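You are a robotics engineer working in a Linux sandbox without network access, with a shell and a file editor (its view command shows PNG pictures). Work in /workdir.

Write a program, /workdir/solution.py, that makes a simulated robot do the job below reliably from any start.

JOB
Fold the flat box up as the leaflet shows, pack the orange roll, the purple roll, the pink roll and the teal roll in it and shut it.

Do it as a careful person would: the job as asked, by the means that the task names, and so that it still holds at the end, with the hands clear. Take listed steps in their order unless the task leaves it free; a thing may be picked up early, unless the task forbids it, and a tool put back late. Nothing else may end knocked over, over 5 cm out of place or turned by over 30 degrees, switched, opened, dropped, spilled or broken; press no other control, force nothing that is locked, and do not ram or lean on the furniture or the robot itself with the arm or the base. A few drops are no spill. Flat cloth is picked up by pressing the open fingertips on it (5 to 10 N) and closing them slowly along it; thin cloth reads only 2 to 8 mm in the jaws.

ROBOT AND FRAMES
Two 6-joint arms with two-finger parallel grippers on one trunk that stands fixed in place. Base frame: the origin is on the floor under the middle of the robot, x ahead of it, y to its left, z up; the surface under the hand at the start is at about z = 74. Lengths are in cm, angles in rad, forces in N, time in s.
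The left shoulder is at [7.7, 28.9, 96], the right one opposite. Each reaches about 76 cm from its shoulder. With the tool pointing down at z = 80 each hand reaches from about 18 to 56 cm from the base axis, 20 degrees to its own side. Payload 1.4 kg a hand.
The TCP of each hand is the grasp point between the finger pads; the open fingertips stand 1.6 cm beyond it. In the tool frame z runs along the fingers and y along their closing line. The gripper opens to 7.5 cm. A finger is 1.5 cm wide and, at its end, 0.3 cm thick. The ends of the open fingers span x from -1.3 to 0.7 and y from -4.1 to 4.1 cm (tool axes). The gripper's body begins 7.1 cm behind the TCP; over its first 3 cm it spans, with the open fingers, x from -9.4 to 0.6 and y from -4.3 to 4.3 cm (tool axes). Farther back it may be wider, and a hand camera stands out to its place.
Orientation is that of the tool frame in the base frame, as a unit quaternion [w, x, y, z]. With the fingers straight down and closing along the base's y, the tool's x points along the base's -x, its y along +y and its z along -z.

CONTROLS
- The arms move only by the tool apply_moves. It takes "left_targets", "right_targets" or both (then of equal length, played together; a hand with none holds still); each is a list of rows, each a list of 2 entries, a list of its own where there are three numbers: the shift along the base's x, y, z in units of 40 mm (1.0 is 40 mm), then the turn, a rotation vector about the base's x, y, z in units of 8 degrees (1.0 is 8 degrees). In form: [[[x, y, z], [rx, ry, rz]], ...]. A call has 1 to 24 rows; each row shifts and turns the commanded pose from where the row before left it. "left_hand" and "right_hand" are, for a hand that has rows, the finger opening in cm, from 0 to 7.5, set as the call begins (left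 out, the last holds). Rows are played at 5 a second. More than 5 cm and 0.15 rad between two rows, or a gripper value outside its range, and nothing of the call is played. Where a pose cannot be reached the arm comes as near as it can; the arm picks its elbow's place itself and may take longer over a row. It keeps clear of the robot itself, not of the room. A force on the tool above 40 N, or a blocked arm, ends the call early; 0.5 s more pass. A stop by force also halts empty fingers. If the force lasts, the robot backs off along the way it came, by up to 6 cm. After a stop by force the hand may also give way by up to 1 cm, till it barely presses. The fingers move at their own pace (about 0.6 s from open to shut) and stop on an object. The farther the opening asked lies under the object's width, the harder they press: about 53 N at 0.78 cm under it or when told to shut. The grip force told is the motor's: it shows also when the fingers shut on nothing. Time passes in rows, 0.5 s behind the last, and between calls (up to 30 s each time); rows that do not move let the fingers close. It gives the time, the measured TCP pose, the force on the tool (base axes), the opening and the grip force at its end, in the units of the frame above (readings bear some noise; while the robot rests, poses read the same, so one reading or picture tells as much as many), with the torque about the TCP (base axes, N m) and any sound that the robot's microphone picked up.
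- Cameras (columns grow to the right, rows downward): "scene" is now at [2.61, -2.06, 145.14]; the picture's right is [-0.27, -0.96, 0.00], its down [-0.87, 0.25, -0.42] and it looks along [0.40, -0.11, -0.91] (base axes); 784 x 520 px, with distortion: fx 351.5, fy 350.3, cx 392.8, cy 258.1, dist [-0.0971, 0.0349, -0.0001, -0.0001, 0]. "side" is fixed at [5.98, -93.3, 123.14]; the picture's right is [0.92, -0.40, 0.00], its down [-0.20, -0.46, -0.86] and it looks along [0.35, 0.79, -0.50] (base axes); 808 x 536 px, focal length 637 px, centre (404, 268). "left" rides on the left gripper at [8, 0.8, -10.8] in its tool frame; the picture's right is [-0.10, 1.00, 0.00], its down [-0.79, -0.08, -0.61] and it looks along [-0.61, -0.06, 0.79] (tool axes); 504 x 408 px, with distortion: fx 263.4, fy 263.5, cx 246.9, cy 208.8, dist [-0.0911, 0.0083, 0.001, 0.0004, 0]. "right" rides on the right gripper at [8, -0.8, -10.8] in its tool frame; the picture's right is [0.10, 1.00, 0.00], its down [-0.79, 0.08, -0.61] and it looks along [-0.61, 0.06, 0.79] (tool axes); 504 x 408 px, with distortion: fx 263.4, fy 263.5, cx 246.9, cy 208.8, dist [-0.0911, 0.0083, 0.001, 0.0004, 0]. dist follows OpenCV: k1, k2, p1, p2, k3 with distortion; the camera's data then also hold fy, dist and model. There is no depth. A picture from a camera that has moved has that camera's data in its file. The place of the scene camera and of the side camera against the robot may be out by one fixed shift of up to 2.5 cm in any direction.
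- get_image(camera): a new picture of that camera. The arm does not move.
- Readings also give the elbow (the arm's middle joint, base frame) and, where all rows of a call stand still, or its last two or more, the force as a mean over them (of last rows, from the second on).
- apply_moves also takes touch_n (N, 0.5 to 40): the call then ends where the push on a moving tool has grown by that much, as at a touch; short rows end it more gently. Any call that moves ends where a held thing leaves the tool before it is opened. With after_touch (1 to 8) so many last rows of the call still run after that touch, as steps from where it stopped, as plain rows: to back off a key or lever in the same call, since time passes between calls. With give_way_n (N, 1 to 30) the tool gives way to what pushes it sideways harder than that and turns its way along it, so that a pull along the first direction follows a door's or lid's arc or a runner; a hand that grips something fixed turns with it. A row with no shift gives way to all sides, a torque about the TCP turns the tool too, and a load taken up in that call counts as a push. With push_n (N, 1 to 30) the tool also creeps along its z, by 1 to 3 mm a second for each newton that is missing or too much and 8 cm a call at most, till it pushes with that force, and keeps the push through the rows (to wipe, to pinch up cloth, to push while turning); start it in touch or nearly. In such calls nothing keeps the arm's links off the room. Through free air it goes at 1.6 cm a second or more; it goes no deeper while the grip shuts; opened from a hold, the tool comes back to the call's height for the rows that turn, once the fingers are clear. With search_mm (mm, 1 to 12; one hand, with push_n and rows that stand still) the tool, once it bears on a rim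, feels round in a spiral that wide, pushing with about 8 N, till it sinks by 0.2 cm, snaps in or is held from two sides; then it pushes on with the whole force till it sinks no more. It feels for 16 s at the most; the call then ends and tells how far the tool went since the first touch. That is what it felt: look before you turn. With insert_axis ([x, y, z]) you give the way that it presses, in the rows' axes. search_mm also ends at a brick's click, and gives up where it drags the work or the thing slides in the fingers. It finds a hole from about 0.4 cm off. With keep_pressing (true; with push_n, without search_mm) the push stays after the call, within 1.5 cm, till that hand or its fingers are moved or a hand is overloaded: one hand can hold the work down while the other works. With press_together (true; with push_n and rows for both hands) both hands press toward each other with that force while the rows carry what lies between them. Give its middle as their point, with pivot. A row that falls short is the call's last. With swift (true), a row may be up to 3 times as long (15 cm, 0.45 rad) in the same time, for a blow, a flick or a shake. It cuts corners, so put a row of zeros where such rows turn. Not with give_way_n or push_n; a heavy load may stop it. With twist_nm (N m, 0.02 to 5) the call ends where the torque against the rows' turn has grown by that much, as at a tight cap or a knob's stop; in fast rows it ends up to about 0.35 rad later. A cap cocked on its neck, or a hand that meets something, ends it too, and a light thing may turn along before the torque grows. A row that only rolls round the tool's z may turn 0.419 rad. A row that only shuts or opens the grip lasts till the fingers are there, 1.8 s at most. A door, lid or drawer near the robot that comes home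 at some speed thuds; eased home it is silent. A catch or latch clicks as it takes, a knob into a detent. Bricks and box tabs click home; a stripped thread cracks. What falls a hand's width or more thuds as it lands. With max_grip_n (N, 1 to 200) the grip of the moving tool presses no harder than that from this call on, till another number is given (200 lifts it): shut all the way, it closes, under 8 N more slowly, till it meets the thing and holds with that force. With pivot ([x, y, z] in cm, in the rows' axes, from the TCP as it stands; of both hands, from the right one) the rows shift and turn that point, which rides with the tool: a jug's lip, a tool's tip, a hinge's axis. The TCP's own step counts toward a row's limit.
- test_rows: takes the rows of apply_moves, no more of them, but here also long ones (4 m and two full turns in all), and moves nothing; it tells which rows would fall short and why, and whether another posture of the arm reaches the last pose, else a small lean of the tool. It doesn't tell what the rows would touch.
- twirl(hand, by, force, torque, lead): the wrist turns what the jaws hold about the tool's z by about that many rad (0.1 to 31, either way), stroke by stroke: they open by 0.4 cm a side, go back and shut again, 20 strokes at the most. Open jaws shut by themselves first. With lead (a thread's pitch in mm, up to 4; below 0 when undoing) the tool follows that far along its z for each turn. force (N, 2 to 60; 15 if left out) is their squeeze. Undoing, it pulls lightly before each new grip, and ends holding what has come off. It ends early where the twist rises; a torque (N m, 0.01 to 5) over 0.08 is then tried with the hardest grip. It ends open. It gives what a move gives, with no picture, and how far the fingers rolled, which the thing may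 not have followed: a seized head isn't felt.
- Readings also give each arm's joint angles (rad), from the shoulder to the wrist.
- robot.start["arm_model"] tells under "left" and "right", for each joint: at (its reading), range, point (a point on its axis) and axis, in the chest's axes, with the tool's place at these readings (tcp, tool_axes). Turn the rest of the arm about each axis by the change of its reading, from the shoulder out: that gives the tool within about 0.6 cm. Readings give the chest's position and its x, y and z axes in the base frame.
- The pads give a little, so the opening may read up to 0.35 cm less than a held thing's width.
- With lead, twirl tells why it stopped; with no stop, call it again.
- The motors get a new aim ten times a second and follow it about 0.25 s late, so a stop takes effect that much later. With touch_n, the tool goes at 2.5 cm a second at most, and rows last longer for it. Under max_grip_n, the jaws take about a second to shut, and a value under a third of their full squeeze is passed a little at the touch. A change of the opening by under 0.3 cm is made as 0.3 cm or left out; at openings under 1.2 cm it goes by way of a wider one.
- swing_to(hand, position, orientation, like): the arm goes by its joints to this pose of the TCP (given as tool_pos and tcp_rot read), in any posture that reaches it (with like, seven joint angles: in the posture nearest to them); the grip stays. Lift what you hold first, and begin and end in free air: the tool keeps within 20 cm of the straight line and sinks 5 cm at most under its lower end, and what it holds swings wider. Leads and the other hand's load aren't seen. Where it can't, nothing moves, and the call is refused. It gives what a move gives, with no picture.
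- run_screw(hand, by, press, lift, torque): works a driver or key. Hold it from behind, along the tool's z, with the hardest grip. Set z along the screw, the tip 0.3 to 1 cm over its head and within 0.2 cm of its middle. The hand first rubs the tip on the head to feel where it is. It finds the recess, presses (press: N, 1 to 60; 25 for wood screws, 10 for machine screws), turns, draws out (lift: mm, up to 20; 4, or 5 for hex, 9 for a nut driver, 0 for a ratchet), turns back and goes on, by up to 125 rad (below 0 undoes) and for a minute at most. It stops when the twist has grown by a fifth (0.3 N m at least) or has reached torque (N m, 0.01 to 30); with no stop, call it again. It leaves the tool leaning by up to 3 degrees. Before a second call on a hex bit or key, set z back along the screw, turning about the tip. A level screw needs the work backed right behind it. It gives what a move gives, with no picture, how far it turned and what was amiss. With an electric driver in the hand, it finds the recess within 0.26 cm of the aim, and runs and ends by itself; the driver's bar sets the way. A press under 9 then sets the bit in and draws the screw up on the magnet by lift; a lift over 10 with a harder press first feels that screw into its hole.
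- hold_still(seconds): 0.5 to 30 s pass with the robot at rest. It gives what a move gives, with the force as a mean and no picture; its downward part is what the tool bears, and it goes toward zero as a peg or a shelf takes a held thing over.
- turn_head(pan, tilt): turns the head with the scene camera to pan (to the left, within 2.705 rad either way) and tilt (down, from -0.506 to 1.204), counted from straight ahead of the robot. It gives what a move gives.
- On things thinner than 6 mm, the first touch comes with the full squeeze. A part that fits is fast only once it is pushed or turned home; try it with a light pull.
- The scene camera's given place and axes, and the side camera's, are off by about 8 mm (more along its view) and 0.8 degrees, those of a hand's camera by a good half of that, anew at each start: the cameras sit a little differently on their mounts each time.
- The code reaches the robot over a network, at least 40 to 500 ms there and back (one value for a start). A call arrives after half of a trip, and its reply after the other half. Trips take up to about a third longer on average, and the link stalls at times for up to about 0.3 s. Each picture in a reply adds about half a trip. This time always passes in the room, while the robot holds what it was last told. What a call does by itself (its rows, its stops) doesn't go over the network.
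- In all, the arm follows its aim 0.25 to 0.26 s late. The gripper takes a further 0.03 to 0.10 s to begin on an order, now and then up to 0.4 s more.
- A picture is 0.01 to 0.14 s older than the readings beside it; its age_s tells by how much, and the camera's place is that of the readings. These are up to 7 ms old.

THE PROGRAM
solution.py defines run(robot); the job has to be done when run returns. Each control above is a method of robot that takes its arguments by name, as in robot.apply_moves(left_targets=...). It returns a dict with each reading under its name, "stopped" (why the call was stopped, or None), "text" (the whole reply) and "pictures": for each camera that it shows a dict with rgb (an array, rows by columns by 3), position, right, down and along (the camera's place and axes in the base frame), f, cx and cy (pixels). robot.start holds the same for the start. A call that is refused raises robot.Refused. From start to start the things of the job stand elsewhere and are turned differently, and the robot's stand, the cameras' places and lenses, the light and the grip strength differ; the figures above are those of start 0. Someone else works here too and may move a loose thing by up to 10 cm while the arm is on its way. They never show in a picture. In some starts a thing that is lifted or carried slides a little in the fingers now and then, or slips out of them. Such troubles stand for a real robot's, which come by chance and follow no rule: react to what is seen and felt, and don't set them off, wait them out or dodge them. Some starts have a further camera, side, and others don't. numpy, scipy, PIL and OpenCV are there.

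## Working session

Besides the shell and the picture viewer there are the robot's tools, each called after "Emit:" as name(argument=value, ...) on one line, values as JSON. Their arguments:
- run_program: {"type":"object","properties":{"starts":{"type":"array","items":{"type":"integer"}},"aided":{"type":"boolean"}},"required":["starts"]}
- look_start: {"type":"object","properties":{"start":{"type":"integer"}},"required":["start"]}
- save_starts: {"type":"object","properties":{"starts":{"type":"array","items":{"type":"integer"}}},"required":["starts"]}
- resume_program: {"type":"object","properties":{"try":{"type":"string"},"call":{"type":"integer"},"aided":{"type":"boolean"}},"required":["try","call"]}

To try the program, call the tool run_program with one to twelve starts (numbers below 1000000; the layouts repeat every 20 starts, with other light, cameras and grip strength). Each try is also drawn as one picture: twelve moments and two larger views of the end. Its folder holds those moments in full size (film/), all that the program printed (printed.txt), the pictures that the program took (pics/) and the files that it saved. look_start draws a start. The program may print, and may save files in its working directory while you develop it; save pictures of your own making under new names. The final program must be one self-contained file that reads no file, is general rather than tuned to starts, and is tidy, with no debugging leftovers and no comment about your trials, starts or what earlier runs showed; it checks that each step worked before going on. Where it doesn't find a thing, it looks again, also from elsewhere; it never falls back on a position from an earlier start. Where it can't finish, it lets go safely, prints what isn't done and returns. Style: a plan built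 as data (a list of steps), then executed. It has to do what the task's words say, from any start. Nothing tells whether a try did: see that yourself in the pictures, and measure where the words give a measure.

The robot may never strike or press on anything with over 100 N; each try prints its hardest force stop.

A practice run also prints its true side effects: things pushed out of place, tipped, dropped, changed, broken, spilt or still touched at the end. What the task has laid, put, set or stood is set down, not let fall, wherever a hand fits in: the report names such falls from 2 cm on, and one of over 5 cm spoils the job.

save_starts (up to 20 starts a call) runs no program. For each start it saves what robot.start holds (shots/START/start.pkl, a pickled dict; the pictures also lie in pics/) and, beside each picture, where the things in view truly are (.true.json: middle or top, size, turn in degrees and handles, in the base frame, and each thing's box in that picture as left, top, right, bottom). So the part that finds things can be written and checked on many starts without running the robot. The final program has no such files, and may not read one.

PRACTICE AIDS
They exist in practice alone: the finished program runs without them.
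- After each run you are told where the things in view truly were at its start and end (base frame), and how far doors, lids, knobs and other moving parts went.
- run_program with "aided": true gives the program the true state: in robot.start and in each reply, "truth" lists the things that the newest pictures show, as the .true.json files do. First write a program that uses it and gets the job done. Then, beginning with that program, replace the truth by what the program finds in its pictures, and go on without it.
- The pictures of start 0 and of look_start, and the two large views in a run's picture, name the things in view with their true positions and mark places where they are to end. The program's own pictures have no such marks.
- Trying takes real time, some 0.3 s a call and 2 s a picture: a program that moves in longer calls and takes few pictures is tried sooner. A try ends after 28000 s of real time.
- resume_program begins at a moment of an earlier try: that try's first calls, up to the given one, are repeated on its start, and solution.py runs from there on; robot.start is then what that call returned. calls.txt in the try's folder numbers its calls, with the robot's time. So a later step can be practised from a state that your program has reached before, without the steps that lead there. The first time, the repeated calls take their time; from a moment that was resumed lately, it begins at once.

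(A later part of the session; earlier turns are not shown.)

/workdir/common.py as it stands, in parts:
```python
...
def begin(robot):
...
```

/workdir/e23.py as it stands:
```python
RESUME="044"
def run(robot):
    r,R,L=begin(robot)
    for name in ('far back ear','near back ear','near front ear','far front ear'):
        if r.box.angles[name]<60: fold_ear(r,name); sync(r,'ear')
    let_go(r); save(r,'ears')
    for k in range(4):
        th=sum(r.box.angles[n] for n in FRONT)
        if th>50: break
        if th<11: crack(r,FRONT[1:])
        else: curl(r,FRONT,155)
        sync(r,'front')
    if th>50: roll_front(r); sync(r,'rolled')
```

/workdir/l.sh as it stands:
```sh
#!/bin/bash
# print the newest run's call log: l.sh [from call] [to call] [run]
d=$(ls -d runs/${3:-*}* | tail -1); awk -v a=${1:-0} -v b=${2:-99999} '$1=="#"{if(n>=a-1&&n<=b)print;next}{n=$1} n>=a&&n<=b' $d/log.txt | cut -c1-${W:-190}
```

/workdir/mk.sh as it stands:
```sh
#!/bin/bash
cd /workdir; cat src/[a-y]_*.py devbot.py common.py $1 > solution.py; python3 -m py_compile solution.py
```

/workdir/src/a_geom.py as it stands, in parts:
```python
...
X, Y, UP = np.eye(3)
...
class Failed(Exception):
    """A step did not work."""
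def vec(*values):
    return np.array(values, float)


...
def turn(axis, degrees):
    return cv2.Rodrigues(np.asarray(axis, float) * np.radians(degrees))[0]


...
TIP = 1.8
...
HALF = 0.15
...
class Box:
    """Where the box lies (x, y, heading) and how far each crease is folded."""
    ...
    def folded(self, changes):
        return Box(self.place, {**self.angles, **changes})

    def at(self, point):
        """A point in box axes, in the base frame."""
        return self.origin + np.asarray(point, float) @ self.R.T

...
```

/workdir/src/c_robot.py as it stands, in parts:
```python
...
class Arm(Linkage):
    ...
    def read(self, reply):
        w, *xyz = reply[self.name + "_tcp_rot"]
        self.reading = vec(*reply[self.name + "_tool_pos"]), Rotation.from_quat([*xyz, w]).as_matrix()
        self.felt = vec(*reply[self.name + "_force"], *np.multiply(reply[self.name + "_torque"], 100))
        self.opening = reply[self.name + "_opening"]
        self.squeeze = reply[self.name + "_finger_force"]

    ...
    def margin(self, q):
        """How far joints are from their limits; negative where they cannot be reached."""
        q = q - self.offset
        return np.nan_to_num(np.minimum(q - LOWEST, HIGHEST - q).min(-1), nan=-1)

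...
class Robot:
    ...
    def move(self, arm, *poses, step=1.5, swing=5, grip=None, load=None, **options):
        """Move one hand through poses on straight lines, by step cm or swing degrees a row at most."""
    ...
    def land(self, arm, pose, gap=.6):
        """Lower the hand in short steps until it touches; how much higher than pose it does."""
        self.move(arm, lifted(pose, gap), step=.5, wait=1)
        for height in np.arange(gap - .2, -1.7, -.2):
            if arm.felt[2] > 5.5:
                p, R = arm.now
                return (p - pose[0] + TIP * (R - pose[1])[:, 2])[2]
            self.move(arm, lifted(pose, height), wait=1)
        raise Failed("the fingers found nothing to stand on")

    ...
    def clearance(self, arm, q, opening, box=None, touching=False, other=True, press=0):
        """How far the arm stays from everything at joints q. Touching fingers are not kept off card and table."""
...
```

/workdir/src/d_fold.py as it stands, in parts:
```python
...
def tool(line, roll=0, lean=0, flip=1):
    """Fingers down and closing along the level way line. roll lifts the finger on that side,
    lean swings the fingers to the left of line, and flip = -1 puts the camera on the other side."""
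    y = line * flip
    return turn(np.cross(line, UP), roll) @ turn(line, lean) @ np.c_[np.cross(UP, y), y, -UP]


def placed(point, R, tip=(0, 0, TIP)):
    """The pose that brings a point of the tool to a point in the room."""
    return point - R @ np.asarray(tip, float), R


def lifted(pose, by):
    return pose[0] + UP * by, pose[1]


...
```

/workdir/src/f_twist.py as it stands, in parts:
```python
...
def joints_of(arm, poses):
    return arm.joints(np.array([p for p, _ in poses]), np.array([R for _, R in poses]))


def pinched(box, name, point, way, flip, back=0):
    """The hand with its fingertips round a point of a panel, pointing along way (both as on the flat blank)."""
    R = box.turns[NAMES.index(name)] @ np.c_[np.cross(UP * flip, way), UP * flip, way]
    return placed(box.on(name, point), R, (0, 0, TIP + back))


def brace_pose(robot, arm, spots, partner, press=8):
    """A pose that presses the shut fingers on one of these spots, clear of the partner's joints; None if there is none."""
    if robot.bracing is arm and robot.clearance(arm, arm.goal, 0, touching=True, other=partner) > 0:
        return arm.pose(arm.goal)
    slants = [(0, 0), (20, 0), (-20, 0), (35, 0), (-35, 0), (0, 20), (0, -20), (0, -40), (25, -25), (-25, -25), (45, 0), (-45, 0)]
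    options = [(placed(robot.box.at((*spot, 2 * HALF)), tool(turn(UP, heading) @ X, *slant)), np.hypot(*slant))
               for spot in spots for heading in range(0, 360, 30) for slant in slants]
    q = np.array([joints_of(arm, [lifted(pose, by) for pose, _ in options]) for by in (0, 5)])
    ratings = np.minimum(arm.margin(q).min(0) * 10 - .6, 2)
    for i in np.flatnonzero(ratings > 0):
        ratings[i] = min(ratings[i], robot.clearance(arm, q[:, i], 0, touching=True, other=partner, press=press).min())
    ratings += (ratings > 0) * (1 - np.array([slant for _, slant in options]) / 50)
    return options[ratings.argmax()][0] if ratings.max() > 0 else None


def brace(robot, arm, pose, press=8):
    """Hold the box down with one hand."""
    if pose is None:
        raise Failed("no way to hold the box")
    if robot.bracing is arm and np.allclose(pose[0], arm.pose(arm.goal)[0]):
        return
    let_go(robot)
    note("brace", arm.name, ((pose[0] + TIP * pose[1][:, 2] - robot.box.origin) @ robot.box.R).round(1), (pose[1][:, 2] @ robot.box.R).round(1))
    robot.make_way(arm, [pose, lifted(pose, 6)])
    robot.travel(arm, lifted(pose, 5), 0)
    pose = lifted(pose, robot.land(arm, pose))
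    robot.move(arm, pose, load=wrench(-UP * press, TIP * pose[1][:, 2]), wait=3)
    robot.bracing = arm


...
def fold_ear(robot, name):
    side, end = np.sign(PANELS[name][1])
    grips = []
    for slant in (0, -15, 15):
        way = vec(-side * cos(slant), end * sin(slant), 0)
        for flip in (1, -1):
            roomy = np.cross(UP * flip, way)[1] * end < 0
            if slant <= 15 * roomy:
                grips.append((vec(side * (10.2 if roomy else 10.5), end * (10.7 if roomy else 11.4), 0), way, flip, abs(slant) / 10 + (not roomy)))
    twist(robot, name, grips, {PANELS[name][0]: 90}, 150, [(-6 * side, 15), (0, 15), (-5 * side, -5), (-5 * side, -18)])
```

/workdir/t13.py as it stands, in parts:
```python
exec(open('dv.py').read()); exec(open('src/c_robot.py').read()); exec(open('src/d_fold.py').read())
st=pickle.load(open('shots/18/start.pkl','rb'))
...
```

```bash
cd /workdir && cat > e25.py <<'EOF'
RESUME="044"
def run(robot):
    r,R,L=begin(robot)
    name='far front ear'
    for place in [(34.6,-15.6,-10),(37,-15,-10),(37,-15,0),(37,-15,10),(37,-12,-20),(39,-12,-10),(37,-10,10)]:
      r.box=Box(place,r.box.angles)
      side,end=1,1
      way=vec(-1,0,0); flip=-1
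      grip=(vec(side * 10.5, end * 11.4, 0), way, flip)
      arm=R
      angles=np.arange(150,-1,-7.5)[::-1]
      poses=[pinched(r.box.folded({'far side':90,name:a}),name,*grip) for a in angles]
      q=joints_of(arm,poses)
      ok=arm.margin(q)>.06
      print(place,angles[ok][[0,-1]])
      partner=q[ok][::3]
      for spot in [(-6,16),(0,16),(-6,11),(-6,-5)]:
        slants=[(a,b) for a in (-60,-45,-30,0,30,45,60) for b in (-60,-40,-20,0,20)]
        opts=[(placed(r.box.at((*spot, 2 * HALF)), tool(turn(UP, heading) @ X, *slant)),heading,slant) for heading in range(0,360,30) for slant in slants]
        res=[]
        for pose,h,s in opts:
            qq=joints_of(L,[pose,lifted(pose,5)])
            if L.margin(qq).min()<.06: continue
            c0=r.clearance(L,qq,0,touching=True,other=False,press=0).min()
            c1=r.clearance(L,qq,0,touching=True,other=False,press=8).min()
            c2=r.clearance(L,qq,0,touching=True,other=partner,press=8).min()
            res.append((round(c2,1),round(c1,1),round(c0,1),h,s,(pose[1][:,2]).round(1)))
        res.sort(key=lambda t:-t[0]); print('  ',spot,len(res),res[:2])
EOF
./mk.sh e25.py && python3 mock.py 18 189 | sed 's/np.float64//g; s/array//g'
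```

```text
(34.6, -15.6, -10) [ 15. 150.]
   (-6, 16) 156 [((0.7), (0.7), (2.3), 300, (45, -20), ([ 0. , -0.7, -0.7])), ((0.5), (0.5), (1.6), 0, (30, -40), ([ 0.4, -0.6, -0.7]))]
   (0, 16) 154 [((-1.3), (2.1), (2.9), 300, (45, 0), ([ 0.4, -0.6, -0.7])), ((-1.3), (-1.3), (-1.3), 300, (60, -20), ([ 0.1, -0.9, -0.5]))]
   (-6, 11) 148 [((-0.5), (-0.2), (1.9), 0, (30, -40), ([ 0.4, -0.6, -0.7])), ((-0.7), (-0.7), (-0.7), 120, (-60, 20), ([ 0.1, -0.9, -0.5]))]
   (-6, -5) 132 [((-2.0), (-1.1), (0.6), 30, (0, -40), ([ 0.3, -0.6, -0.8])), ((-2.6), (-2.6), (-1.1), 0, (30, -40), ([ 0.4, -0.6, -0.7]))]
(37, -15, -10) [ 15. 150.]
   (-6, 16) 151 [((0.2), (0.2), (0.2), 0, (30, -40), ([ 0.4, -0.6, -0.7])), ((0.2), (0.2), (1.4), 330, (45, -20), ([ 0.4, -0.6, -0.7]))]
   (0, 16) 152 [((-0.6), (-0.6), (-0.1), 300, (60, 0), ([ 0.4, -0.7, -0.5])), ((-1.3), (0.5), (0.5), 90, (-45, -40), ([ 0.6, -0.5, -0.5]))]
   (-6, 11) 149 [((-0.3), (-0.2), (0.9), 330, (30, 20), ([ 0.6,  0.1, -0.8])), ((-0.4), (-0.4), (1.2), 330, (45, -20), ([ 0.4, -0.6, -0.7]))]
   (-6, -5) 128 [((-0.5), (-0.4), (-0.1), 0, (30, -40), ([ 0.4, -0.6, -0.7])), ((-1.7), (-1.7), (-0.9), 330, (45, -40), ([ 0.1, -0.8, -0.5]))]
(37, -15, 0) [  7.5 150. ]
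   (-6, 16) 159 [((0.2), (0.2), (2.3), 300, (45, -20), ([ 0. , -0.7, -0.7])), ((0.1), (0.1), (1.9), 0, (30, -40), ([ 0.4, -0.6, -0.7]))]
   (0, 16) 150 [((-1.3), (-1.3), (-1.3), 0, (45, -40), ([ 0.5, -0.6, -0.5])), ((-1.3), (-1.3), (-1.3), 330, (45, -40), ([ 0.1, -0.8, -0.5]))]
   (-6, 11) 151 [((-0.8), (0.2), (2.0), 0, (30, -40), ([ 0.4, -0.6, -0.7])), ((-1.3), (0.6), (2.5), 0, (30, -20), ([ 0.5, -0.3, -0.8]))]
   (-6, -5) 122 [((-1.0), (-0.3), (-0.3), 0, (30, -40), ([ 0.4, -0.6, -0.7])), ((-2.3), (-1.3), (-1.3), 330, (45, -40), ([ 0.1, -0.8, -0.5]))]
(37, -15, 10) [  0. 150.]
   (-6, 16) 150 [((-0.9), (-0.9), (0.3), 0, (30, 0), ([ 0.5,  0. , -0.9])), ((-1.0), (-0.6), (-0.5), 330, (30, -40), ([ 0. , -0.7, -0.7]))]
   (0, 16) 150 [((-0.2), (-0.2), (-0.2), 300, (60, -20), ([ 0.1, -0.9, -0.5])), ((-1.3), (-1.2), (-1.2), 330, (45, -40), ([ 0.1, -0.8, -0.5]))]
   (-6, 11) 157 [((-1.5), (-1.5), (0.4), 0, (30, -40), ([ 0.4, -0.6, -0.7])), ((-1.5), (-1.1), (0.6), 0, (30, -20), ([ 0.5, -0.3, -0.8]))]
   (-6, -5) 113 [((-1.4), (-0.7), (-0.7), 0, (30, -40), ([ 0.4, -0.6, -0.7])), ((-2.7), (0.2), (0.2), 30, (0, -40), ([ 0.3, -0.6, -0.8]))]
(37, -12, -20) [ 30. 150.]
   (-6, 16) 153 [((1.0), (1.9), (2.5), 300, (30, 20), ([ 0.5, -0.2, -0.8])), ((0.8), (0.8), (0.8), 330, (45, -20), ([ 0.4, -0.6, -0.7]))]
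   (0, 16) 155 [((-1.0), (-0.5), (-0.5), 90, (-45, -40), ([ 0.6, -0.5, -0.5])), ((-1.0), (-1.0), (-1.0), 150, (-60, -20), ([ 0.9, -0.1, -0.5]))]
   (-6, 11) 150 [((0.9), (0.9), (2.2), 300, (45, 0), ([ 0.4, -0.6, -0.7])), ((0.7), (0.7), (2.0), 330, (45, -20), ([ 0.4, -0.6, -0.7]))]
   (-6, -5) 139 [((-1.0), (-1.0), (0.8), 0, (30, -40), ([ 0.4, -0.6, -0.7])), ((-1.4), (0.5), (2.4), 30, (0, -40), ([ 0.3, -0.6, -0.8]))]
(39, -12, -10) [ 15. 150.]
   (-6, 16) 152 [((1.1), (1.1), (2.7), 300, (30, 20), ([ 0.5, -0.2, -0.8])), ((1.1), (1.1), (1.1), 300, (45, 0), ([ 0.4, -0.6, -0.7]))]
   (0, 16) 153 [((-1.1), (-1.1), (-1.1), 330, (45, -40), ([ 0.1, -0.8, -0.5])), ((-1.3), (-0.5), (-0.5), 90, (-45, -40), ([ 0.6, -0.5, -0.5]))]
   (-6, 11) 153 [((0.8), (0.8), (2.2), 300, (45, 0), ([ 0.4, -0.6, -0.7])), ((0.7), (0.7), (2.0), 330, (45, -20), ([ 0.4, -0.6, -0.7]))]
   (-6, -5) 131 [((-0.9), (-0.1), (-0.1), 0, (30, -40), ([ 0.4, -0.6, -0.7])), ((-0.9), (-0.9), (-0.9), 330, (45, -40), ([ 0.1, -0.8, -0.5]))]
(37, -10, 10) [  7.5 150. ]
   (-6, 16) 165 [((-0.9), (-0.9), (0.3), 0, (30, 0), ([ 0.5,  0. , -0.9])), ((-1.1), (-0.3), (0.4), 0, (30, 20), ([ 0.5,  0.3, -0.8]))]
   (0, 16) 156 [((-1.5), (-1.5), (-0.9), 180, (-45, 20), ([ 0.7, -0.3, -0.7])), ((-1.5), (0.0), (1.3), 300, (45, 0), ([ 0.4, -0.6, -0.7]))]
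   (-6, 11) 153 [((-1.3), (-0.1), (1.1), 0, (30, 0), ([ 0.5,  0. , -0.9])), ((-1.6), (-1.6), (0.5), 0, (30, -40), ([ 0.4, -0.6, -0.7]))]
   (-6, -5) 131 [((-1.4), (-0.7), (-0.7), 0, (30, -40), ([ 0.4, -0.6, -0.7])), ((-2.6), (-2.6), (-2.6), 60, (0, -60), ([ 0.7, -0.4, -0.5]))]
```

```bash
cd /workdir && python3 - <<'EOF'
s=open('src/f_twist.py').read()
s=s.replace("""    slants = [(0, 0), (20, 0), (-20, 0), (35, 0), (-35, 0), (0, 20), (0, -20), (0, -40), (25, -25), (-25, -25), (45, 0), (-45, 0)]
""","""    slants = [(roll, lean) for roll in (0, 15, -15, 30, -30, 45, -45) for lean in (0, 20, -20, -40)]
""")
s=s.replace("def brace_pose(robot, arm, spots, partner, press=8):","def brace_pose(robot, arm, spots, partner, press=5):").replace("def brace(robot, arm, pose, press=8):","def brace(robot, arm, pose, press=5):")
s=s.replace("[(-6 * side, 15), (0, 15), (-5 * side, -5), (-5 * side, -18)]","[(-6 * side, 15.5), (0, 15.5), (-6 * side, 11), (-5 * side, -5), (-5 * side, -18)]")
open('src/f_twist.py','w').write(s)
EOF
./mk.sh e23.py && time python3 mock.py 18 189
```

```text
twist far front ear right [10.5 11.4  0. ] [-1.  0.  0.] -1 1.0 [ 15. 150.]
brace left [-6.  15.5  0.3] [ 0.2 -0.7 -0.7]
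== ear: call 210
== ears: call 212
crack ['wall top', 'inner wall'] right 0 0 1
== front: call 233
crack ['wall top', 'inner wall'] right 0 0 1
== front: call 252
crack ['wall top', 'inner wall'] right 0 0 1
== front: call 271
crack ['wall top', 'inner wall'] right 0 0 1
== front: call 290
real	0m8.105s
user	0m11.743s
sys	0m0.672s
```

Emit:
resume_program(try="044_start18", call=189, aided=true)

```text
start 18: the program crashed; ended at 384 s after 16 calls; force stops 0; side effects: roll box inner is still touched; picture: runs/046_start18/film.png
truly, at the start (base frame, cm): flat box middle [39.5, -10.4, 74.1], turned 173.0 degrees; orange roll middle [35.6, 22.7, 75.5], turned -141.0 degrees; flat box inside top [39.4, -10.5, 74.3], turned 173.0 degrees; purple roll middle [35.4, 14.1, 75.5], turned -106.0 degrees; pink roll middle [44.2, 22.6, 75.5], turned -71.0 degrees; teal roll middle [44.0, 14.0, 75.5], turned -36.0 degrees; flat box right side middle [29.4, -9.2, 74.1], turned to 0.0 degrees (shut 90.0, open 0.0); flat box right front ear middle [30.7, 1.5, 74.1], turned to 0.0 degrees (shut 90.0, open 0.0); label roll tray middle [39.8, 18.4, 74.6], turned -91.0 degrees; flat box right back ear middle [28.2, -19.7, 74.1], turned to 0.0 degrees (shut 90.0, open 0.0); flat box front wall middle [40.7, 0.2, 74.1], turned to -0.0 degrees (shut 90.0, open 0.0); flat box wall top middle [40.9, 2.5, 74.1], turned to 0.0 degrees (shut 90.0, open 0.0); flat box back wall middle [38.2, -20.9, 74.1], turned to -0.0 degrees (shut 90.0, open 0.0); flat box inner wall middle [41.2, 4.7, 74.1], turned to 0.0 degrees (shut 90.0, open 0.0); flat box right lid wing middle [27.9, -30.2, 74.1], turned to 0.0 degrees (shut 90.0, open 0.0); flat box left side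 middle [49.5, -11.5, 74.1], turned to 0.0 degrees (shut 90.0, open 0.0)
truly, at the end (base frame, cm): flat box middle [34.6, -15.8, 74.2], turned 170.0 degrees; flat box inside top [34.6, -16.0, 74.3], turned 170.0 degrees; purple roll middle [35.4, 14.1, 75.5], turned -106.0 degrees; pink roll middle [44.2, 22.6, 75.5], turned -71.0 degrees; teal roll middle [44.0, 14.0, 75.5], turned -36.0 degrees; flat box inner wall middle [37.4, -0.9, 74.1], turned to 0.0 degrees (shut 90.0, open 0.0); flat box wall top middle [37.0, -3.1, 74.1], turned to -0.0 degrees (shut 90.0, open 0.0); flat box right front ear middle [30.0, -6.1, 76.6], turned to 79.8 degrees (shut 90.0, open 0.0); flat box front wall middle [36.5, -5.4, 74.1], turned to 0.0 degrees (shut 90.0, open 0.0); flat box lid middle [30.9, -36.2, 74.1], turned to 0.0 degrees (shut 90.0, open 0.0); flat box left lid wing middle [39.9, -38.1, 74.2], turned to 0.3 degrees (shut 90.0, open 0.0); flat box left back ear middle [39.5, -25.6, 76.6], turned to 78.1 degrees (shut 90.0, open 0.0); flat box back wall middle [32.7, -26.3, 74.2], turned to -0.0 degrees (shut 90.0, open 0.0); flat box lid flap middle [29.2, -45.7, 74.2], turned to 0.0 degrees (shut 90.0, open 0.0); flat box left front ear middle [45.1, -6.8, 76.0], turned to -1.2 degrees (shut 90.0, open 0.0); flat box right lid wing middle [21.8, -34.8, 74.2], turned to 0.5 degrees (shut 90.0, open 0.0)
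truly, parts that move: flat box right side turns from 90 (shut) to 0 (open) degrees: 0 at the start, 0 to 76.1 on the way, 76.1 at the end; flat box right front ear turns from 90 (shut) to 0 (open) degrees: 0 at the start, 0 to 79.8 on the way, 79.8 at the end; flat box right back ear turns from 90 (shut) to 0 (open) degrees: 0 at the start, 0 to 78.8 on the way, 78.8 at the end; flat box front wall turns from 90 (shut) to 0 (open) degrees: -0 at the start, -0 to 0.1 on the way, 0 at the end; flat box wall top turns from 90 (shut) to 0 (open) degrees: 0 at the start, 0 to 0.6 on the way, -0 at the end; flat box back wall turns from 90 (shut) to 0 (open) degrees: -0 at the start, -0 to -0 on the way, -0 at the end; flat box inner wall turns from 90 (shut) to 0 (open) degrees: 0 at the start, 0 to 0.5 on the way, 0 at the end; flat box right lid wing turns from 90 (shut) to 0 (open) degrees: 0 at the start, 0 to 0.5 on the way, 0.5 at the end
twist far front ear right [10.5 11.4  0. ] [-1.  0.  0.] -1 1.0 [ 15. 150.]
brace left [-6.  15.5  0.3] [ 0.2 -0.7 -0.7]
Traceback (most recent call last):
  File "solution.py", line 1300, in run
    if r.box.angles[name]<60: fold_ear(r,name); sync(r,'ear')
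                              ~~~~~~~~^^^^^^^^
  File "solution.py", line 1133, in fold_ear
    twist(robot, name, grips, {PANELS[name][0]: 90}, 150, [(-6 * side, 15.5), (0, 15.5), (-6 * side, 11), (-5 * side, -5), (-5 * side, -18)])
    ~~~~~^^^^^^^^^^^^^^^^^^^^^^^^^^^^^^^^^^^^^^^^^^^^^^^^^^^^^^^^^^^^^^^^^^^^^^^^^^^^^^^^^^^^^^^^^^^^^^^^^^^^^^^^^^^^^^^^^^^^^^^^^^^^^^^^^^^^
  File "solution.py", line 1103, in twist
    brace(robot, robot.other(arm), hold)
    ~~~~~^^^^^^^^^^^^^^^^^^^^^^^^^^^^^^^
  File "solution.py", line 1060, in brace
    pose = lifted(pose, robot.land(arm, pose))
                        ~~~~~~~~~~^^^^^^^^^^^
  File "solution.py", line 655, in land
    raise Failed("the fingers found nothing to stand on")
<run_path>.Failed: the fingers found nothing to stand on
```

```bash
cd /workdir && ./l.sh 189; ls runs/046*/film | head -20
```

```text
190 let_go:1068 R3 e-0.3,-0.5,0.0 r-1,0,0 F0,0,-2 T0,-4,-1 o0.0g46 | fs76 ns76 ffe-1 nfe80 fbe78 nbe79 B34.6,-15.6,-10.0
191 let_go:1069 R5 e0.3,-0.5,-0.1 r-1,-1,0 F1,0,-2 T1,-3,-1 o0.0g46 | 
# brace left [-6.  15.5  0.3] [ 0.2 -0.7 -0.7]
192 travel:721 L24 e0.8,0.1,2.3 r3,17,16 F2,-2,-1 T4,0,3 o0.0g45 | 
193 travel:721 L9 e0.0,0.0,0.1 r0,0,0 F0,-1,2 T7,6,9 o0.0g45 | 
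194 land:649 L10 e-0.1,0.0,0.1 r0,0,0 F-2,0,1 T6,2,3 o0.0g45 | 
195 land:654 L2 e0.2,-0.1,0.3 r0,0,0 F-1,0,2 T5,6,4 o0.0g45 | 
196 land:654 L2 e0.4,-0.2,0.4 r0,-1,0 F-1,1,1 T5,3,0 o0.0g46 | 
197 land:654 L2 e0.4,-0.2,0.5 r0,-1,0 F-2,0,2 T1,4,4 o0.0g45 | 
198 land:654 L2 e0.3,-0.2,0.4 r0,-1,0 F-1,1,2 T7,2,4 o0.0g45 | 
199 land:654 L2 e0.3,-0.1,0.3 r0,-1,0 F-2,2,3 T5,4,2 o0.0g45 | 
200 land:654 L2 e0.4,-0.2,0.5 r0,-1,0 F-1,0,3 T2,8,10 o0.0g46 | 
201 land:654 L2 e0.5,-0.3,0.6 r0,-1,0 F-2,1,3 T-1,1,7 o0.0g45 | 
202 land:654 L2 e0.7,-0.5,0.8 r-1,-2,0 F-2,1,4 T7,7,4 o0.0g45 | 
203 land:654 L2 e0.9,-0.7,1.0 r-1,-2,0 F-2,1,4 T6,2,5 o0.0g46 | 
204 land:654 L2 e0.9,-0.7,1.2 r-1,-2,0 F-2,1,5 T3,7,8 o0.0g46 | 
205 land:654 L2 e1.0,-0.8,1.4 r-2,-3,0 F-2,1,6 T4,4,6 o0.0g44 | 
00_357s.png
01_357s.png
02_357s.png
03_376s.png
04_376s.png
05_376s.png
06_376s.png
07_376s.png
08_376s.png
09_384s.png
10_384s.png
11_384s.png
```

```bash
cd /workdir && python3 - <<'EOF'
s=open('src/c_robot.py').read()
old=s[s.index("        for height in np.arange(gap - .2, -1.7, -.2):"):s.index('        raise Failed("the fingers found nothing')]
new='''        for height in np.arange(gap, -2.2, -.2):
            p, R = arm.now
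            above = (p - pose[0] + TIP * (R - pose[1])[:, 2])[2]
            if arm.felt[2] > 5.5 or above > height + .85:
                return above
            self.move(arm, lifted(pose, height - .2), wait=1)
'''
s=s.replace(old,new)
open('src/c_robot.py','w').write(s)
EOF
./mk.sh e23.py && python3 mock.py 18 189 | tail -3
```

```text
== front: call 275
crack ['wall top', 'inner wall'] right 0 0 1
== front: call 295
```

Emit:
resume_program(try="044_start18", call=189, aided=true)

```text
start 18: the program ran to its end; ended at 580 s after 134 calls; force stops 0; side effects: roll box lid is still touched; picture: runs/047_start18/film.png
truly, at the start (base frame, cm): flat box middle [39.5, -10.4, 74.1], turned 173.0 degrees; orange roll middle [35.6, 22.7, 75.5], turned -141.0 degrees; flat box inside top [39.4, -10.5, 74.3], turned 173.0 degrees; purple roll middle [35.4, 14.1, 75.5], turned -106.0 degrees; pink roll middle [44.2, 22.6, 75.5], turned -71.0 degrees; teal roll middle [44.0, 14.0, 75.5], turned -36.0 degrees; flat box right side middle [29.4, -9.2, 74.1], turned to 0.0 degrees (shut 90.0, open 0.0); flat box right front ear middle [30.7, 1.5, 74.1], turned to 0.0 degrees (shut 90.0, open 0.0); label roll tray middle [39.8, 18.4, 74.6], turned -91.0 degrees; flat box right back ear middle [28.2, -19.7, 74.1], turned to 0.0 degrees (shut 90.0, open 0.0); flat box front wall middle [40.7, 0.2, 74.1], turned to -0.0 degrees (shut 90.0, open 0.0); flat box wall top middle [40.9, 2.5, 74.1], turned to 0.0 degrees (shut 90.0, open 0.0); flat box back wall middle [38.2, -20.9, 74.1], turned to -0.0 degrees (shut 90.0, open 0.0); flat box inner wall middle [41.2, 4.7, 74.1], turned to 0.0 degrees (shut 90.0, open 0.0); flat box right lid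 wing middle [27.9, -30.2, 74.1], turned to 0.0 degrees (shut 90.0, open 0.0); flat box left side middle [49.5, -11.5, 74.1], turned to 0.0 degrees (shut 90.0, open 0.0)
truly, at the end (base frame, cm): flat box middle [40.0, -20.5, 74.2], turned -160.0 degrees; orange roll middle [35.6, 22.7, 75.5], turned -141.0 degrees; flat box inside top [40.1, -20.7, 74.3], turned -160.0 degrees; pink roll middle [44.2, 22.6, 75.5], turned -71.0 degrees; flat box lid middle [47.2, -40.0, 74.1], turned to 0.2 degrees (shut 90.0, open 0.0); flat box back wall middle [43.7, -30.5, 74.2], turned to -0.0 degrees (shut 90.0, open 0.0); flat box right lid wing middle [38.7, -43.4, 74.2], turned to 0.5 degrees (shut 90.0, open 0.0); flat box right back ear middle [36.9, -31.0, 76.6], turned to 78.5 degrees (shut 90.0, open 0.0); flat box left front ear middle [42.8, -9.6, 76.6], turned to 66.1 degrees (shut 90.0, open 0.0); flat box right front ear middle [31.0, -14.5, 76.7], turned to 79.3 degrees (shut 90.0, open 0.0); flat box left lid wing middle [55.9, -37.0, 74.2], turned to 0.4 degrees (shut 90.0, open 0.0); flat box left back ear middle [49.2, -26.5, 76.6], turned to 77.9 degrees (shut 90.0, open 0.0); flat box inner wall middle [35.0, -7.0, 75.7], turned to 45.6 degrees (shut 90.0, open 0.0); flat box front wall middle [36.3, -10.6, 74.2], turned to -1.2 degrees (shut 90.0, open 0.0); flat box wall top middle [35.5, -8.4, 74.2], turned to 6.7 degrees (shut 90.0, open 0.0); flat box lid flap middle [50.6, -49.0, 74.1], turned to 0.0 degrees (shut 90.0, open 0.0)
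truly, parts that move: flat box right side turns from 90 (shut) to 0 (open) degrees: 0 at the start, 0 to 76.1 on the way, 75.9 at the end; flat box right front ear turns from 90 (shut) to 0 (open) degrees: 0 at the start, 0 to 79.8 on the way, 79.3 at the end; flat box right back ear turns from 90 (shut) to 0 (open) degrees: 0 at the start, 0 to 78.8 on the way, 78.5 at the end; flat box front wall turns from 90 (shut) to 0 (open) degrees: -0 at the start, -3.1 to 12.1 on the way, -1.2 at the end; flat box wall top turns from 90 (shut) to 0 (open) degrees: 0 at the start, 0 to 22.3 on the way, 6.7 at the end; flat box back wall turns from 90 (shut) to 0 (open) degrees: -0 at the start, -0.2 to 4 on the way, -0 at the end; flat box inner wall turns from 90 (shut) to 0 (open) degrees: 0 at the start, 0 to 114.6 on the way, 45.6 at the end; flat box right lid wing turns from 90 (shut) to 0 (open) degrees: 0 at the start, 0 to 0.5 on the way, 0.5 at the end
twist far front ear right [10.5 11.4  0. ] [-1.  0.  0.] -1 1.0 [ 15. 150.]
brace left [-6.  15.5  0.3] [ 0.2 -0.7 -0.7]
KEY 206 taken 
ear fs76/73 ns76/74 ffe53/82 nfe80/80 fbe78/78 nbe79/79 slid [ 4.3 -4.6 29. ]
== ear: call 216
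== ears: call 218
crack ['wall top', 'inner wall'] right 0 0 1
front fs76/74 ns76/74 ffe53/52 nfe80/79 fbe78/78 nbe79/79 wt3/3 iw4/3 slid [-0.7 -1.5 -1.7]
== front: call 242
crack ['wall top', 'inner wall'] right 0 0 1
front fs76/74 ns76/74 ffe53/53 nfe80/80 fbe78/78 nbe78/79 wt4/4 iw7/4 slid [-0.5 -1.6 -1.5]
== front: call 263
curl ['front wall', 'wall top', 'inner wall'] right 0 0 1 (np.float64(-25.0), np.float64(65.0)) 0.9
front fs76/75 ns76/75 ffe66/53 nfe80/80 fbe78/78 nbe78/78 fw1/21 wt9/24 iw55/25 slid [-0.6 -0.8 -2.6]
== front: call 286
roll left 0 0 -1
brace right [ -0.  -17.    0.3] [ 0.  0. -1.]
rolled fs76/90 ns76/90 ffe66/90 nfe79/90 fbe78/78 nbe78/78 fw-1/90 wt7/90 iw46/90 slid [-0.2 -1.1 -2.1]
== rolled: call 323
```

```bash
cd /workdir && ./l.sh 200 220; echo; ./l.sh 228 330 | grep -v land
```

```text
200 land:655 L2 e0.4,-0.2,0.5 r0,-1,0 F-2,1,3 T7,2,6 o0.0g45 | 
201 land:655 L2 e0.5,-0.4,0.6 r-1,-1,0 F-2,-1,3 T5,7,2 o0.0g44 | 
202 land:655 L2 e0.7,-0.5,0.8 r-1,-2,0 F-1,0,3 T4,6,5 o0.0g46 | 
203 land:655 L2 e0.8,-0.6,1.0 r-1,-2,0 F-2,1,4 T6,5,6 o0.0g45 | 
204 brace:1062 L4 e0.0,-0.2,0.1 r0,0,0 F2,-3,1 T-10,-4,4 o0.0g46 | 
205 travel:722 R21 e-0.2,0.0,-0.2 r0,0,0 F0,1,0 T1,8,6 o5.5g0 | 
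207 twist:1109 R5 e-0.1,-0.2,0.0 r-1,0,0 F-4,-3,1 T0,0,-2 o5.5g0 | 
208 twist:1111 R6 e0.0,-0.1,-0.1 r0,0,0 F0,-1,2 T0,4,-4 o5.5g0 | 
209 twist:1112 R8 e0.9,0.1,-0.3 r0,-1,-1 F5,2,0 T-6,9,7 o0.2g59 | fs91 ffe14 B35.1,-15.5,-10.0
210 twist:1116 R6 e0.6,0.0,0.0 r0,-1,-2 F-2,-3,0 T3,1,-8 o0.2g59 | ffe50
211 twist:1116 R5 e0.6,0.1,0.0 r0,-1,-1 F-1,-2,0 T7,6,-7 o0.2g59 | ffe89 B34.7,-15.5,-11.0
212 twist:1116 R5 e0.4,0.7,0.1 r1,-1,-4 F-2,-1,0 T-26,10,-47 o0.2g59 | ffe121 fw-3 iw2 B35.3,-15.7,-7.0
213 twist:1116 R5 e0.4,0.3,-0.2 r1,-1,1 F3,2,0 T7,5,-5 o0.2g59 | fs90 ffe120 fw0 iw0 B39.2,-19.8,21.0
214 twist:1120 R13 e0.0,-0.1,-0.1 r0,0,1 F-3,-2,0 T5,1,4 o0.2g59 | fs87 ffe53 B39.7,-19.3,21.0
215 twist:1121 R4 e-0.1,-0.2,0.1 r0,0,1 F-3,-4,1 T2,-3,6 o3.0g0 | fs76
216 twist:1122 R3 e0.4,0.1,0.0 r0,-1,1 F1,-1,-2 T4,-1,-4 o3.0g0 | 
# ear fs76/73 ns76/74 ffe53/82 nfe80/80 fbe78/78 nbe79/79 slid [ 4.3 -4.6 29. ]
217 let_go:1069 L3 e-0.8,0.5,-0.2 r1,1,-1 F-1,-1,-3 T-3,3,1 o0.0g46 | 
218 let_go:1070 L5 e-0.1,-0.6,0.5 r-1,0,-1 F0,0,-2 T-3,-7,-1 o0.0g45 | 
# crack ['wall top', 'inner wall'] right 0 0 1
219 travel:722 L24 e-3.0,-5.8,-3.7 r13,13,-49 F0,-1,-2 T-4,-5,-1 o7.4g0 | 
220 travel:722 L20 e0.0,0.0,0.2 r0,0,0 F2,-1,2 T-3,7,-6 o7.4g0 | 

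231 crack:941 R4 e0.1,0.1,0.0 r0,0,0 F2,1,-2 T3,-3,-8 o6.4g0 | 
232 crack:943 R4 e0.2,0.3,0.1 r1,0,0 F3,0,11 T29,1,-3 o6.4g0 | 
233 crack:943 R4 e0.4,0.5,0.3 r2,-1,0 F3,1,21 T-34,2,7 o6.4g0 | 
234 crack:944 R4 e0.5,0.3,0.3 r2,-1,0 F4,4,21 T-33,4,7 o6.3g10 | 
235 crack:950 R3 e0.4,0.3,0.2 r0,-1,0 F2,4,21 T-79,-2,-8 o6.3g8 | wt4 iw3
236 crack:950 R3 e0.5,0.2,0.1 r0,-1,0 F2,4,21 T-72,-11,-7 o6.2g14 | wt8 iw8
237 crack:950 R3 e0.5,0.5,0.2 r0,-2,0 F1,5,23 T-62,-10,-8 o6.0g14 | wt13 iw13
238 crack:950 R3 e0.4,0.8,-0.1 r1,-1,0 F2,6,18 T-37,7,-9 o5.3g10 | wt18 iw16
239 crack:950 R3 e0.4,1.2,0.0 r2,-1,0 F1,5,24 T-40,-16,-6 o4.6g11 | iw20
240 crack:954 R3 e-0.1,1.1,-0.3 r3,0,0 F-2,0,13 T-25,-15,7 o5.0g0 | wt3 iw4
241 crack:955 R4 e0.0,1.1,-0.2 r2,0,0 F0,2,1 T0,-7,3 o6.0g0 |  B39.7,-19.8,21.0
242 crack:956 R4 e0.2,0.1,-0.2 r0,-1,0 F0,0,-1 T3,-3,-6 o6.0g0 | 
# front fs76/74 ns76/74 ffe53/52 nfe80/79 fbe78/78 nbe79/79 wt3/3 iw4/3 slid [-0.7 -1.5 -1.7]
# crack ['wall top', 'inner wall'] right 0 0 1
243 travel:722 R6 e0.0,0.1,-0.1 r0,0,0 F0,0,-2 T11,1,-1 o7.4g0 | 
245 crack:937 R7 e-0.1,0.0,0.0 r0,0,0 F0,-1,1 T1,2,-2 o7.4g0 | 
252 crack:941 R4 e0.3,0.1,-0.1 r0,-1,0 F4,2,0 T4,-1,-3 o6.5g0 | 
253 crack:943 R4 e0.4,0.3,0.0 r2,-1,0 F3,0,10 T33,1,-5 o6.5g0 | 
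254 crack:943 R4 e0.5,0.5,0.3 r2,-1,0 F3,0,21 T-24,3,-2 o6.5g0 | 
255 crack:944 R4 e0.7,0.2,0.3 r2,-1,0 F3,2,20 T-28,-2,3 o6.3g7 | 
256 crack:950 R3 e0.7,0.3,0.2 r0,-2,0 F3,4,21 T-68,-2,-9 o6.2g14 | wt7 iw7
257 crack:950 R3 e0.5,0.3,0.0 r0,-2,0 F1,4,20 T-62,-5,-7 o6.1g13 | wt11 iw12
258 crack:950 R3 e0.6,0.6,0.1 r1,-2,0 F2,5,21 T-47,6,-5 o5.6g11 | wt15 iw17
259 crack:950 R3 e0.6,1.0,-0.1 r1,-2,0 F2,7,19 T-31,6,-7 o5.0g10 | wt18 iw21
260 crack:950 R3 e0.5,1.5,-0.1 r2,-1,0 F0,7,25 T-39,-23,-3 o4.4g11 | iw27
261 crack:954 R3 e0.2,1.3,-0.3 r3,0,1 F-1,2,11 T-14,-9,9 o4.8g0 | wt4 iw7
262 crack:955 R4 e0.0,0.7,-0.3 r0,0,0 F0,0,0 T6,-3,0 o5.8g0 |  B40.0,-20.6,21.0
263 crack:956 R4 e0.3,0.1,-0.1 r0,-1,0 F0,1,-2 T3,-2,-5 o5.8g0 | 
# front fs76/74 ns76/74 ffe53/53 nfe80/80 fbe78/78 nbe78/79 wt4/4 iw7/4 slid [-0.5 -1.6 -1.5]
# curl ['front wall', 'wall top', 'inner wall'] right 0 0 1 (np.float64(-25.0), np.float64(65.0)) 0.9
264 travel:722 R15 e-0.3,0.1,-0.1 r0,1,0 F-1,0,2 T5,9,3 o6.1g0 | 
266 take_edge:968 R5 e-0.1,0.1,0.0 r0,0,0 F0,0,1 T3,7,-5 o3.4g0 | 
272 take_edge:978 R6 e0.0,-0.6,-0.2 r-2,0,0 F-1,0,2 T-33,-17,-1 o0.4g59 | wt16 iw25 B40.2,-21.2,21.0
273 take_edge:978 R5 e0.0,-0.2,-1.0 r-1,0,0 F2,1,1 T-26,-5,0 o0.3g59 | fw4 wt18 iw27
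274 take_edge:978 R5 e0.2,0.4,-1.5 r0,0,0 F4,1,0 T-18,-4,0 o0.2g59 | fw10 wt19 iw29 B40.0,-20.9,20.0
275 steer:987 R4 e0.2,0.4,-1.3 r1,0,-1 F4,1,0 T-22,-8,-9 o0.2g59 | fw12 wt22 iw43
276 steer:987 R4 e0.0,-0.3,-1.3 r-1,0,0 F4,0,0 T-18,-7,-6 o0.2g59 | iw59 bw2 B40.0,-21.9,20.0
277 steer:987 R4 e-0.4,-0.8,-1.5 r-3,1,0 F-4,0,1 T-16,-4,-7 o0.2g59 | iw76 B40.5,-22.6,21.0
278 steer:987 R4 e-0.2,-0.8,-2.0 r-4,0,1 F-4,2,0 T-20,6,-1 o0.2g59 | ffe61 iw94 B41.0,-22.8,22.0
279 steer:987 R6 e-0.4,-0.7,-2.2 r-4,-1,2 F-4,2,2 T-16,13,-1 o0.2g59 | ffe77 fw10 iw115 B41.1,-22.9,23.0
280 steer:987 R4 e0.0,0.3,0.0 r1,-1,1 F4,-1,-1 T0,2,7 o0.2g59 | ffe66 fw8 wt17 iw104 bw4 B40.4,-21.5,21.0
281 steer:987 R4 e0.0,0.4,-0.2 r2,0,1 F3,-1,-1 T-2,-1,7 o0.2g58 | fw6 wt15 iw92 B40.2,-21.2,22.0
282 steer:987 R4 e0.0,0.4,-0.3 r1,0,1 F0,0,-3 T0,-7,7 o0.2g59 | fw5 wt14 iw79 B40.3,-20.9,21.0
283 steer:987 R4 e-0.1,0.4,-0.1 r1,0,0 F-4,-1,0 T2,0,10 o0.2g59 | fw3 wt11 iw66
284 steer:987 R5 e-0.1,0.4,-0.3 r1,0,0 F-4,-2,0 T9,-2,6 o0.2g59 | fw2 wt10 iw55 bw2 B40.0,-20.5,20.0
285 curl:1018 R4 e0.0,0.3,-0.1 r0,0,0 F-2,-1,1 T4,-4,1 o3.0g0 | bw0
286 curl:1019 R5 e0.3,0.3,-0.1 r0,-1,0 F1,0,-2 T-1,-3,5 o4.0g0 | 
# front fs76/75 ns76/75 ffe66/53 nfe80/80 fbe78/78 nbe78/78 fw1/21 wt9/24 iw55/25 slid [-0.6 -0.8 -2.6]
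# roll left 0 0 -1
# brace right [ -0.  -17.    0.3] [ 0.  0. -1.]
287 travel:722 R24 e1.2,2.7,4.2 r-1,1,9 F4,-2,0 T2,5,5 o0.0g46 | 
288 travel:722 R6 e-0.2,0.1,-0.1 r0,0,0 F0,0,1 T-3,6,3 o0.0g46 | 
298 brace:1062 R4 e0.2,-0.2,0.2 r0,0,0 F2,0,10 T1,-5,4 o0.0g46 | 
299 travel:722 L24 e5.0,3.9,3.0 r-3,-1,21 F-1,4,-1 T-3,-6,4 o4.5g0 | 
300 travel:722 L5 e0.0,0.2,0.0 r1,-1,0 F-1,4,-1 T-5,-1,6 o4.5g0 | 
302 roll_front:1171 L9 e0.1,0.0,0.2 r0,-1,0 F0,0,2 T4,2,-2 o4.5g0 | 
303 roll_front:1175 L15 e0.5,-3.9,1.3 r-8,-2,-1 F1,4,0 T0,-1,-3 o4.5g0 | fw1 iw59
304 roll_front:1178 L3 e0.1,-2.1,0.8 r-4,-1,-1 F0,1,0 T-5,-4,-3 o4.5g0 | 
305 roll_front:1175 L6 e-0.2,-1.2,-0.6 r-2,0,-1 F-1,5,0 T-4,-6,-3 o4.5g0 | 
306 roll_front:1178 L3 e-0.1,-1.4,-0.5 r-3,0,-1 F0,2,0 T3,-3,-3 o4.5g0 | 
307 roll_front:1175 L7 e-0.3,-0.4,-1.6 r-1,1,0 F0,5,0 T-4,-1,-5 o4.5g0 | 
308 roll_front:1178 L3 e-0.2,-0.5,-1.4 r-1,1,0 F-2,5,-1 T-1,0,-1 o4.5g0 | 
309 roll_front:1175 L6 e-0.3,0.9,-1.9 r2,1,0 F0,7,1 T-4,-1,-3 o4.5g0 | 
310 roll_front:1178 L3 e-0.2,-0.1,-1.0 r0,1,0 F0,5,0 T-2,-1,-4 o4.5g0 | 
311 roll_front:1175 L4 e-0.5,1.0,-2.1 r3,1,0 F0,3,1 T-5,-8,-4 o4.5g0 | 
312 roll_front:1178 L3 e-0.4,0.9,-2.0 r2,1,0 F1,1,1 T-4,-1,-1 o4.5g0 | 
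313 roll_front:1175 L5 e-0.7,3.4,-3.1 r8,2,1 F0,-3,1 T4,1,-5 o4.2g0 | fw-1 wt5 iw41
314 roll_front:1178 L3 e-0.7,3.3,-2.9 r7,2,1 F0,3,0 T3,6,-1 o4.2g0 | wt7 iw46
315 roll_front:1175 L4 e-0.3,1.3,-0.1 r3,1,1 F0,7,1 T0,5,-1 o3.0g0 | 
316 roll_front:1175 L4 e0.0,0.6,0.3 r1,0,1 F0,1,0 T-3,4,3 o2.3g0 | 
317 roll_front:1175 L4 e0.1,1.8,-0.4 r4,0,1 F1,-5,0 T2,5,-5 o1.6g0 | 
318 roll_front:1175 L4 e0.7,0.8,3.3 r1,-2,1 F-1,-1,-2 T1,4,-3 o1.0g0 | 
319 roll_front:1179 L6 e0.9,0.5,3.4 r0,-2,1 F1,-4,0 T2,8,0 o0.0g40 | 
321 roll_front:1182 L5 e0.5,0.1,2.0 r-1,-2,1 F-1,3,1 T5,-2,-1 o0.0g40 | 
322 roll_front:1183 L4 e0.5,-0.4,2.0 r-2,-2,1 F0,2,0 T0,-2,1 o3.0g0 | 
323 roll_front:1184 L7 e0.5,-0.1,0.6 r-1,-2,1 F-2,7,-1 T-4,-3,3 o3.0g0 | 
# rolled fs76/90 ns76/90 ffe66/90 nfe79/90 fbe78/78 nbe78/78 fw-1/90 wt7/90 iw46/90 slid [-0.2 -1.1 -2.1]
```

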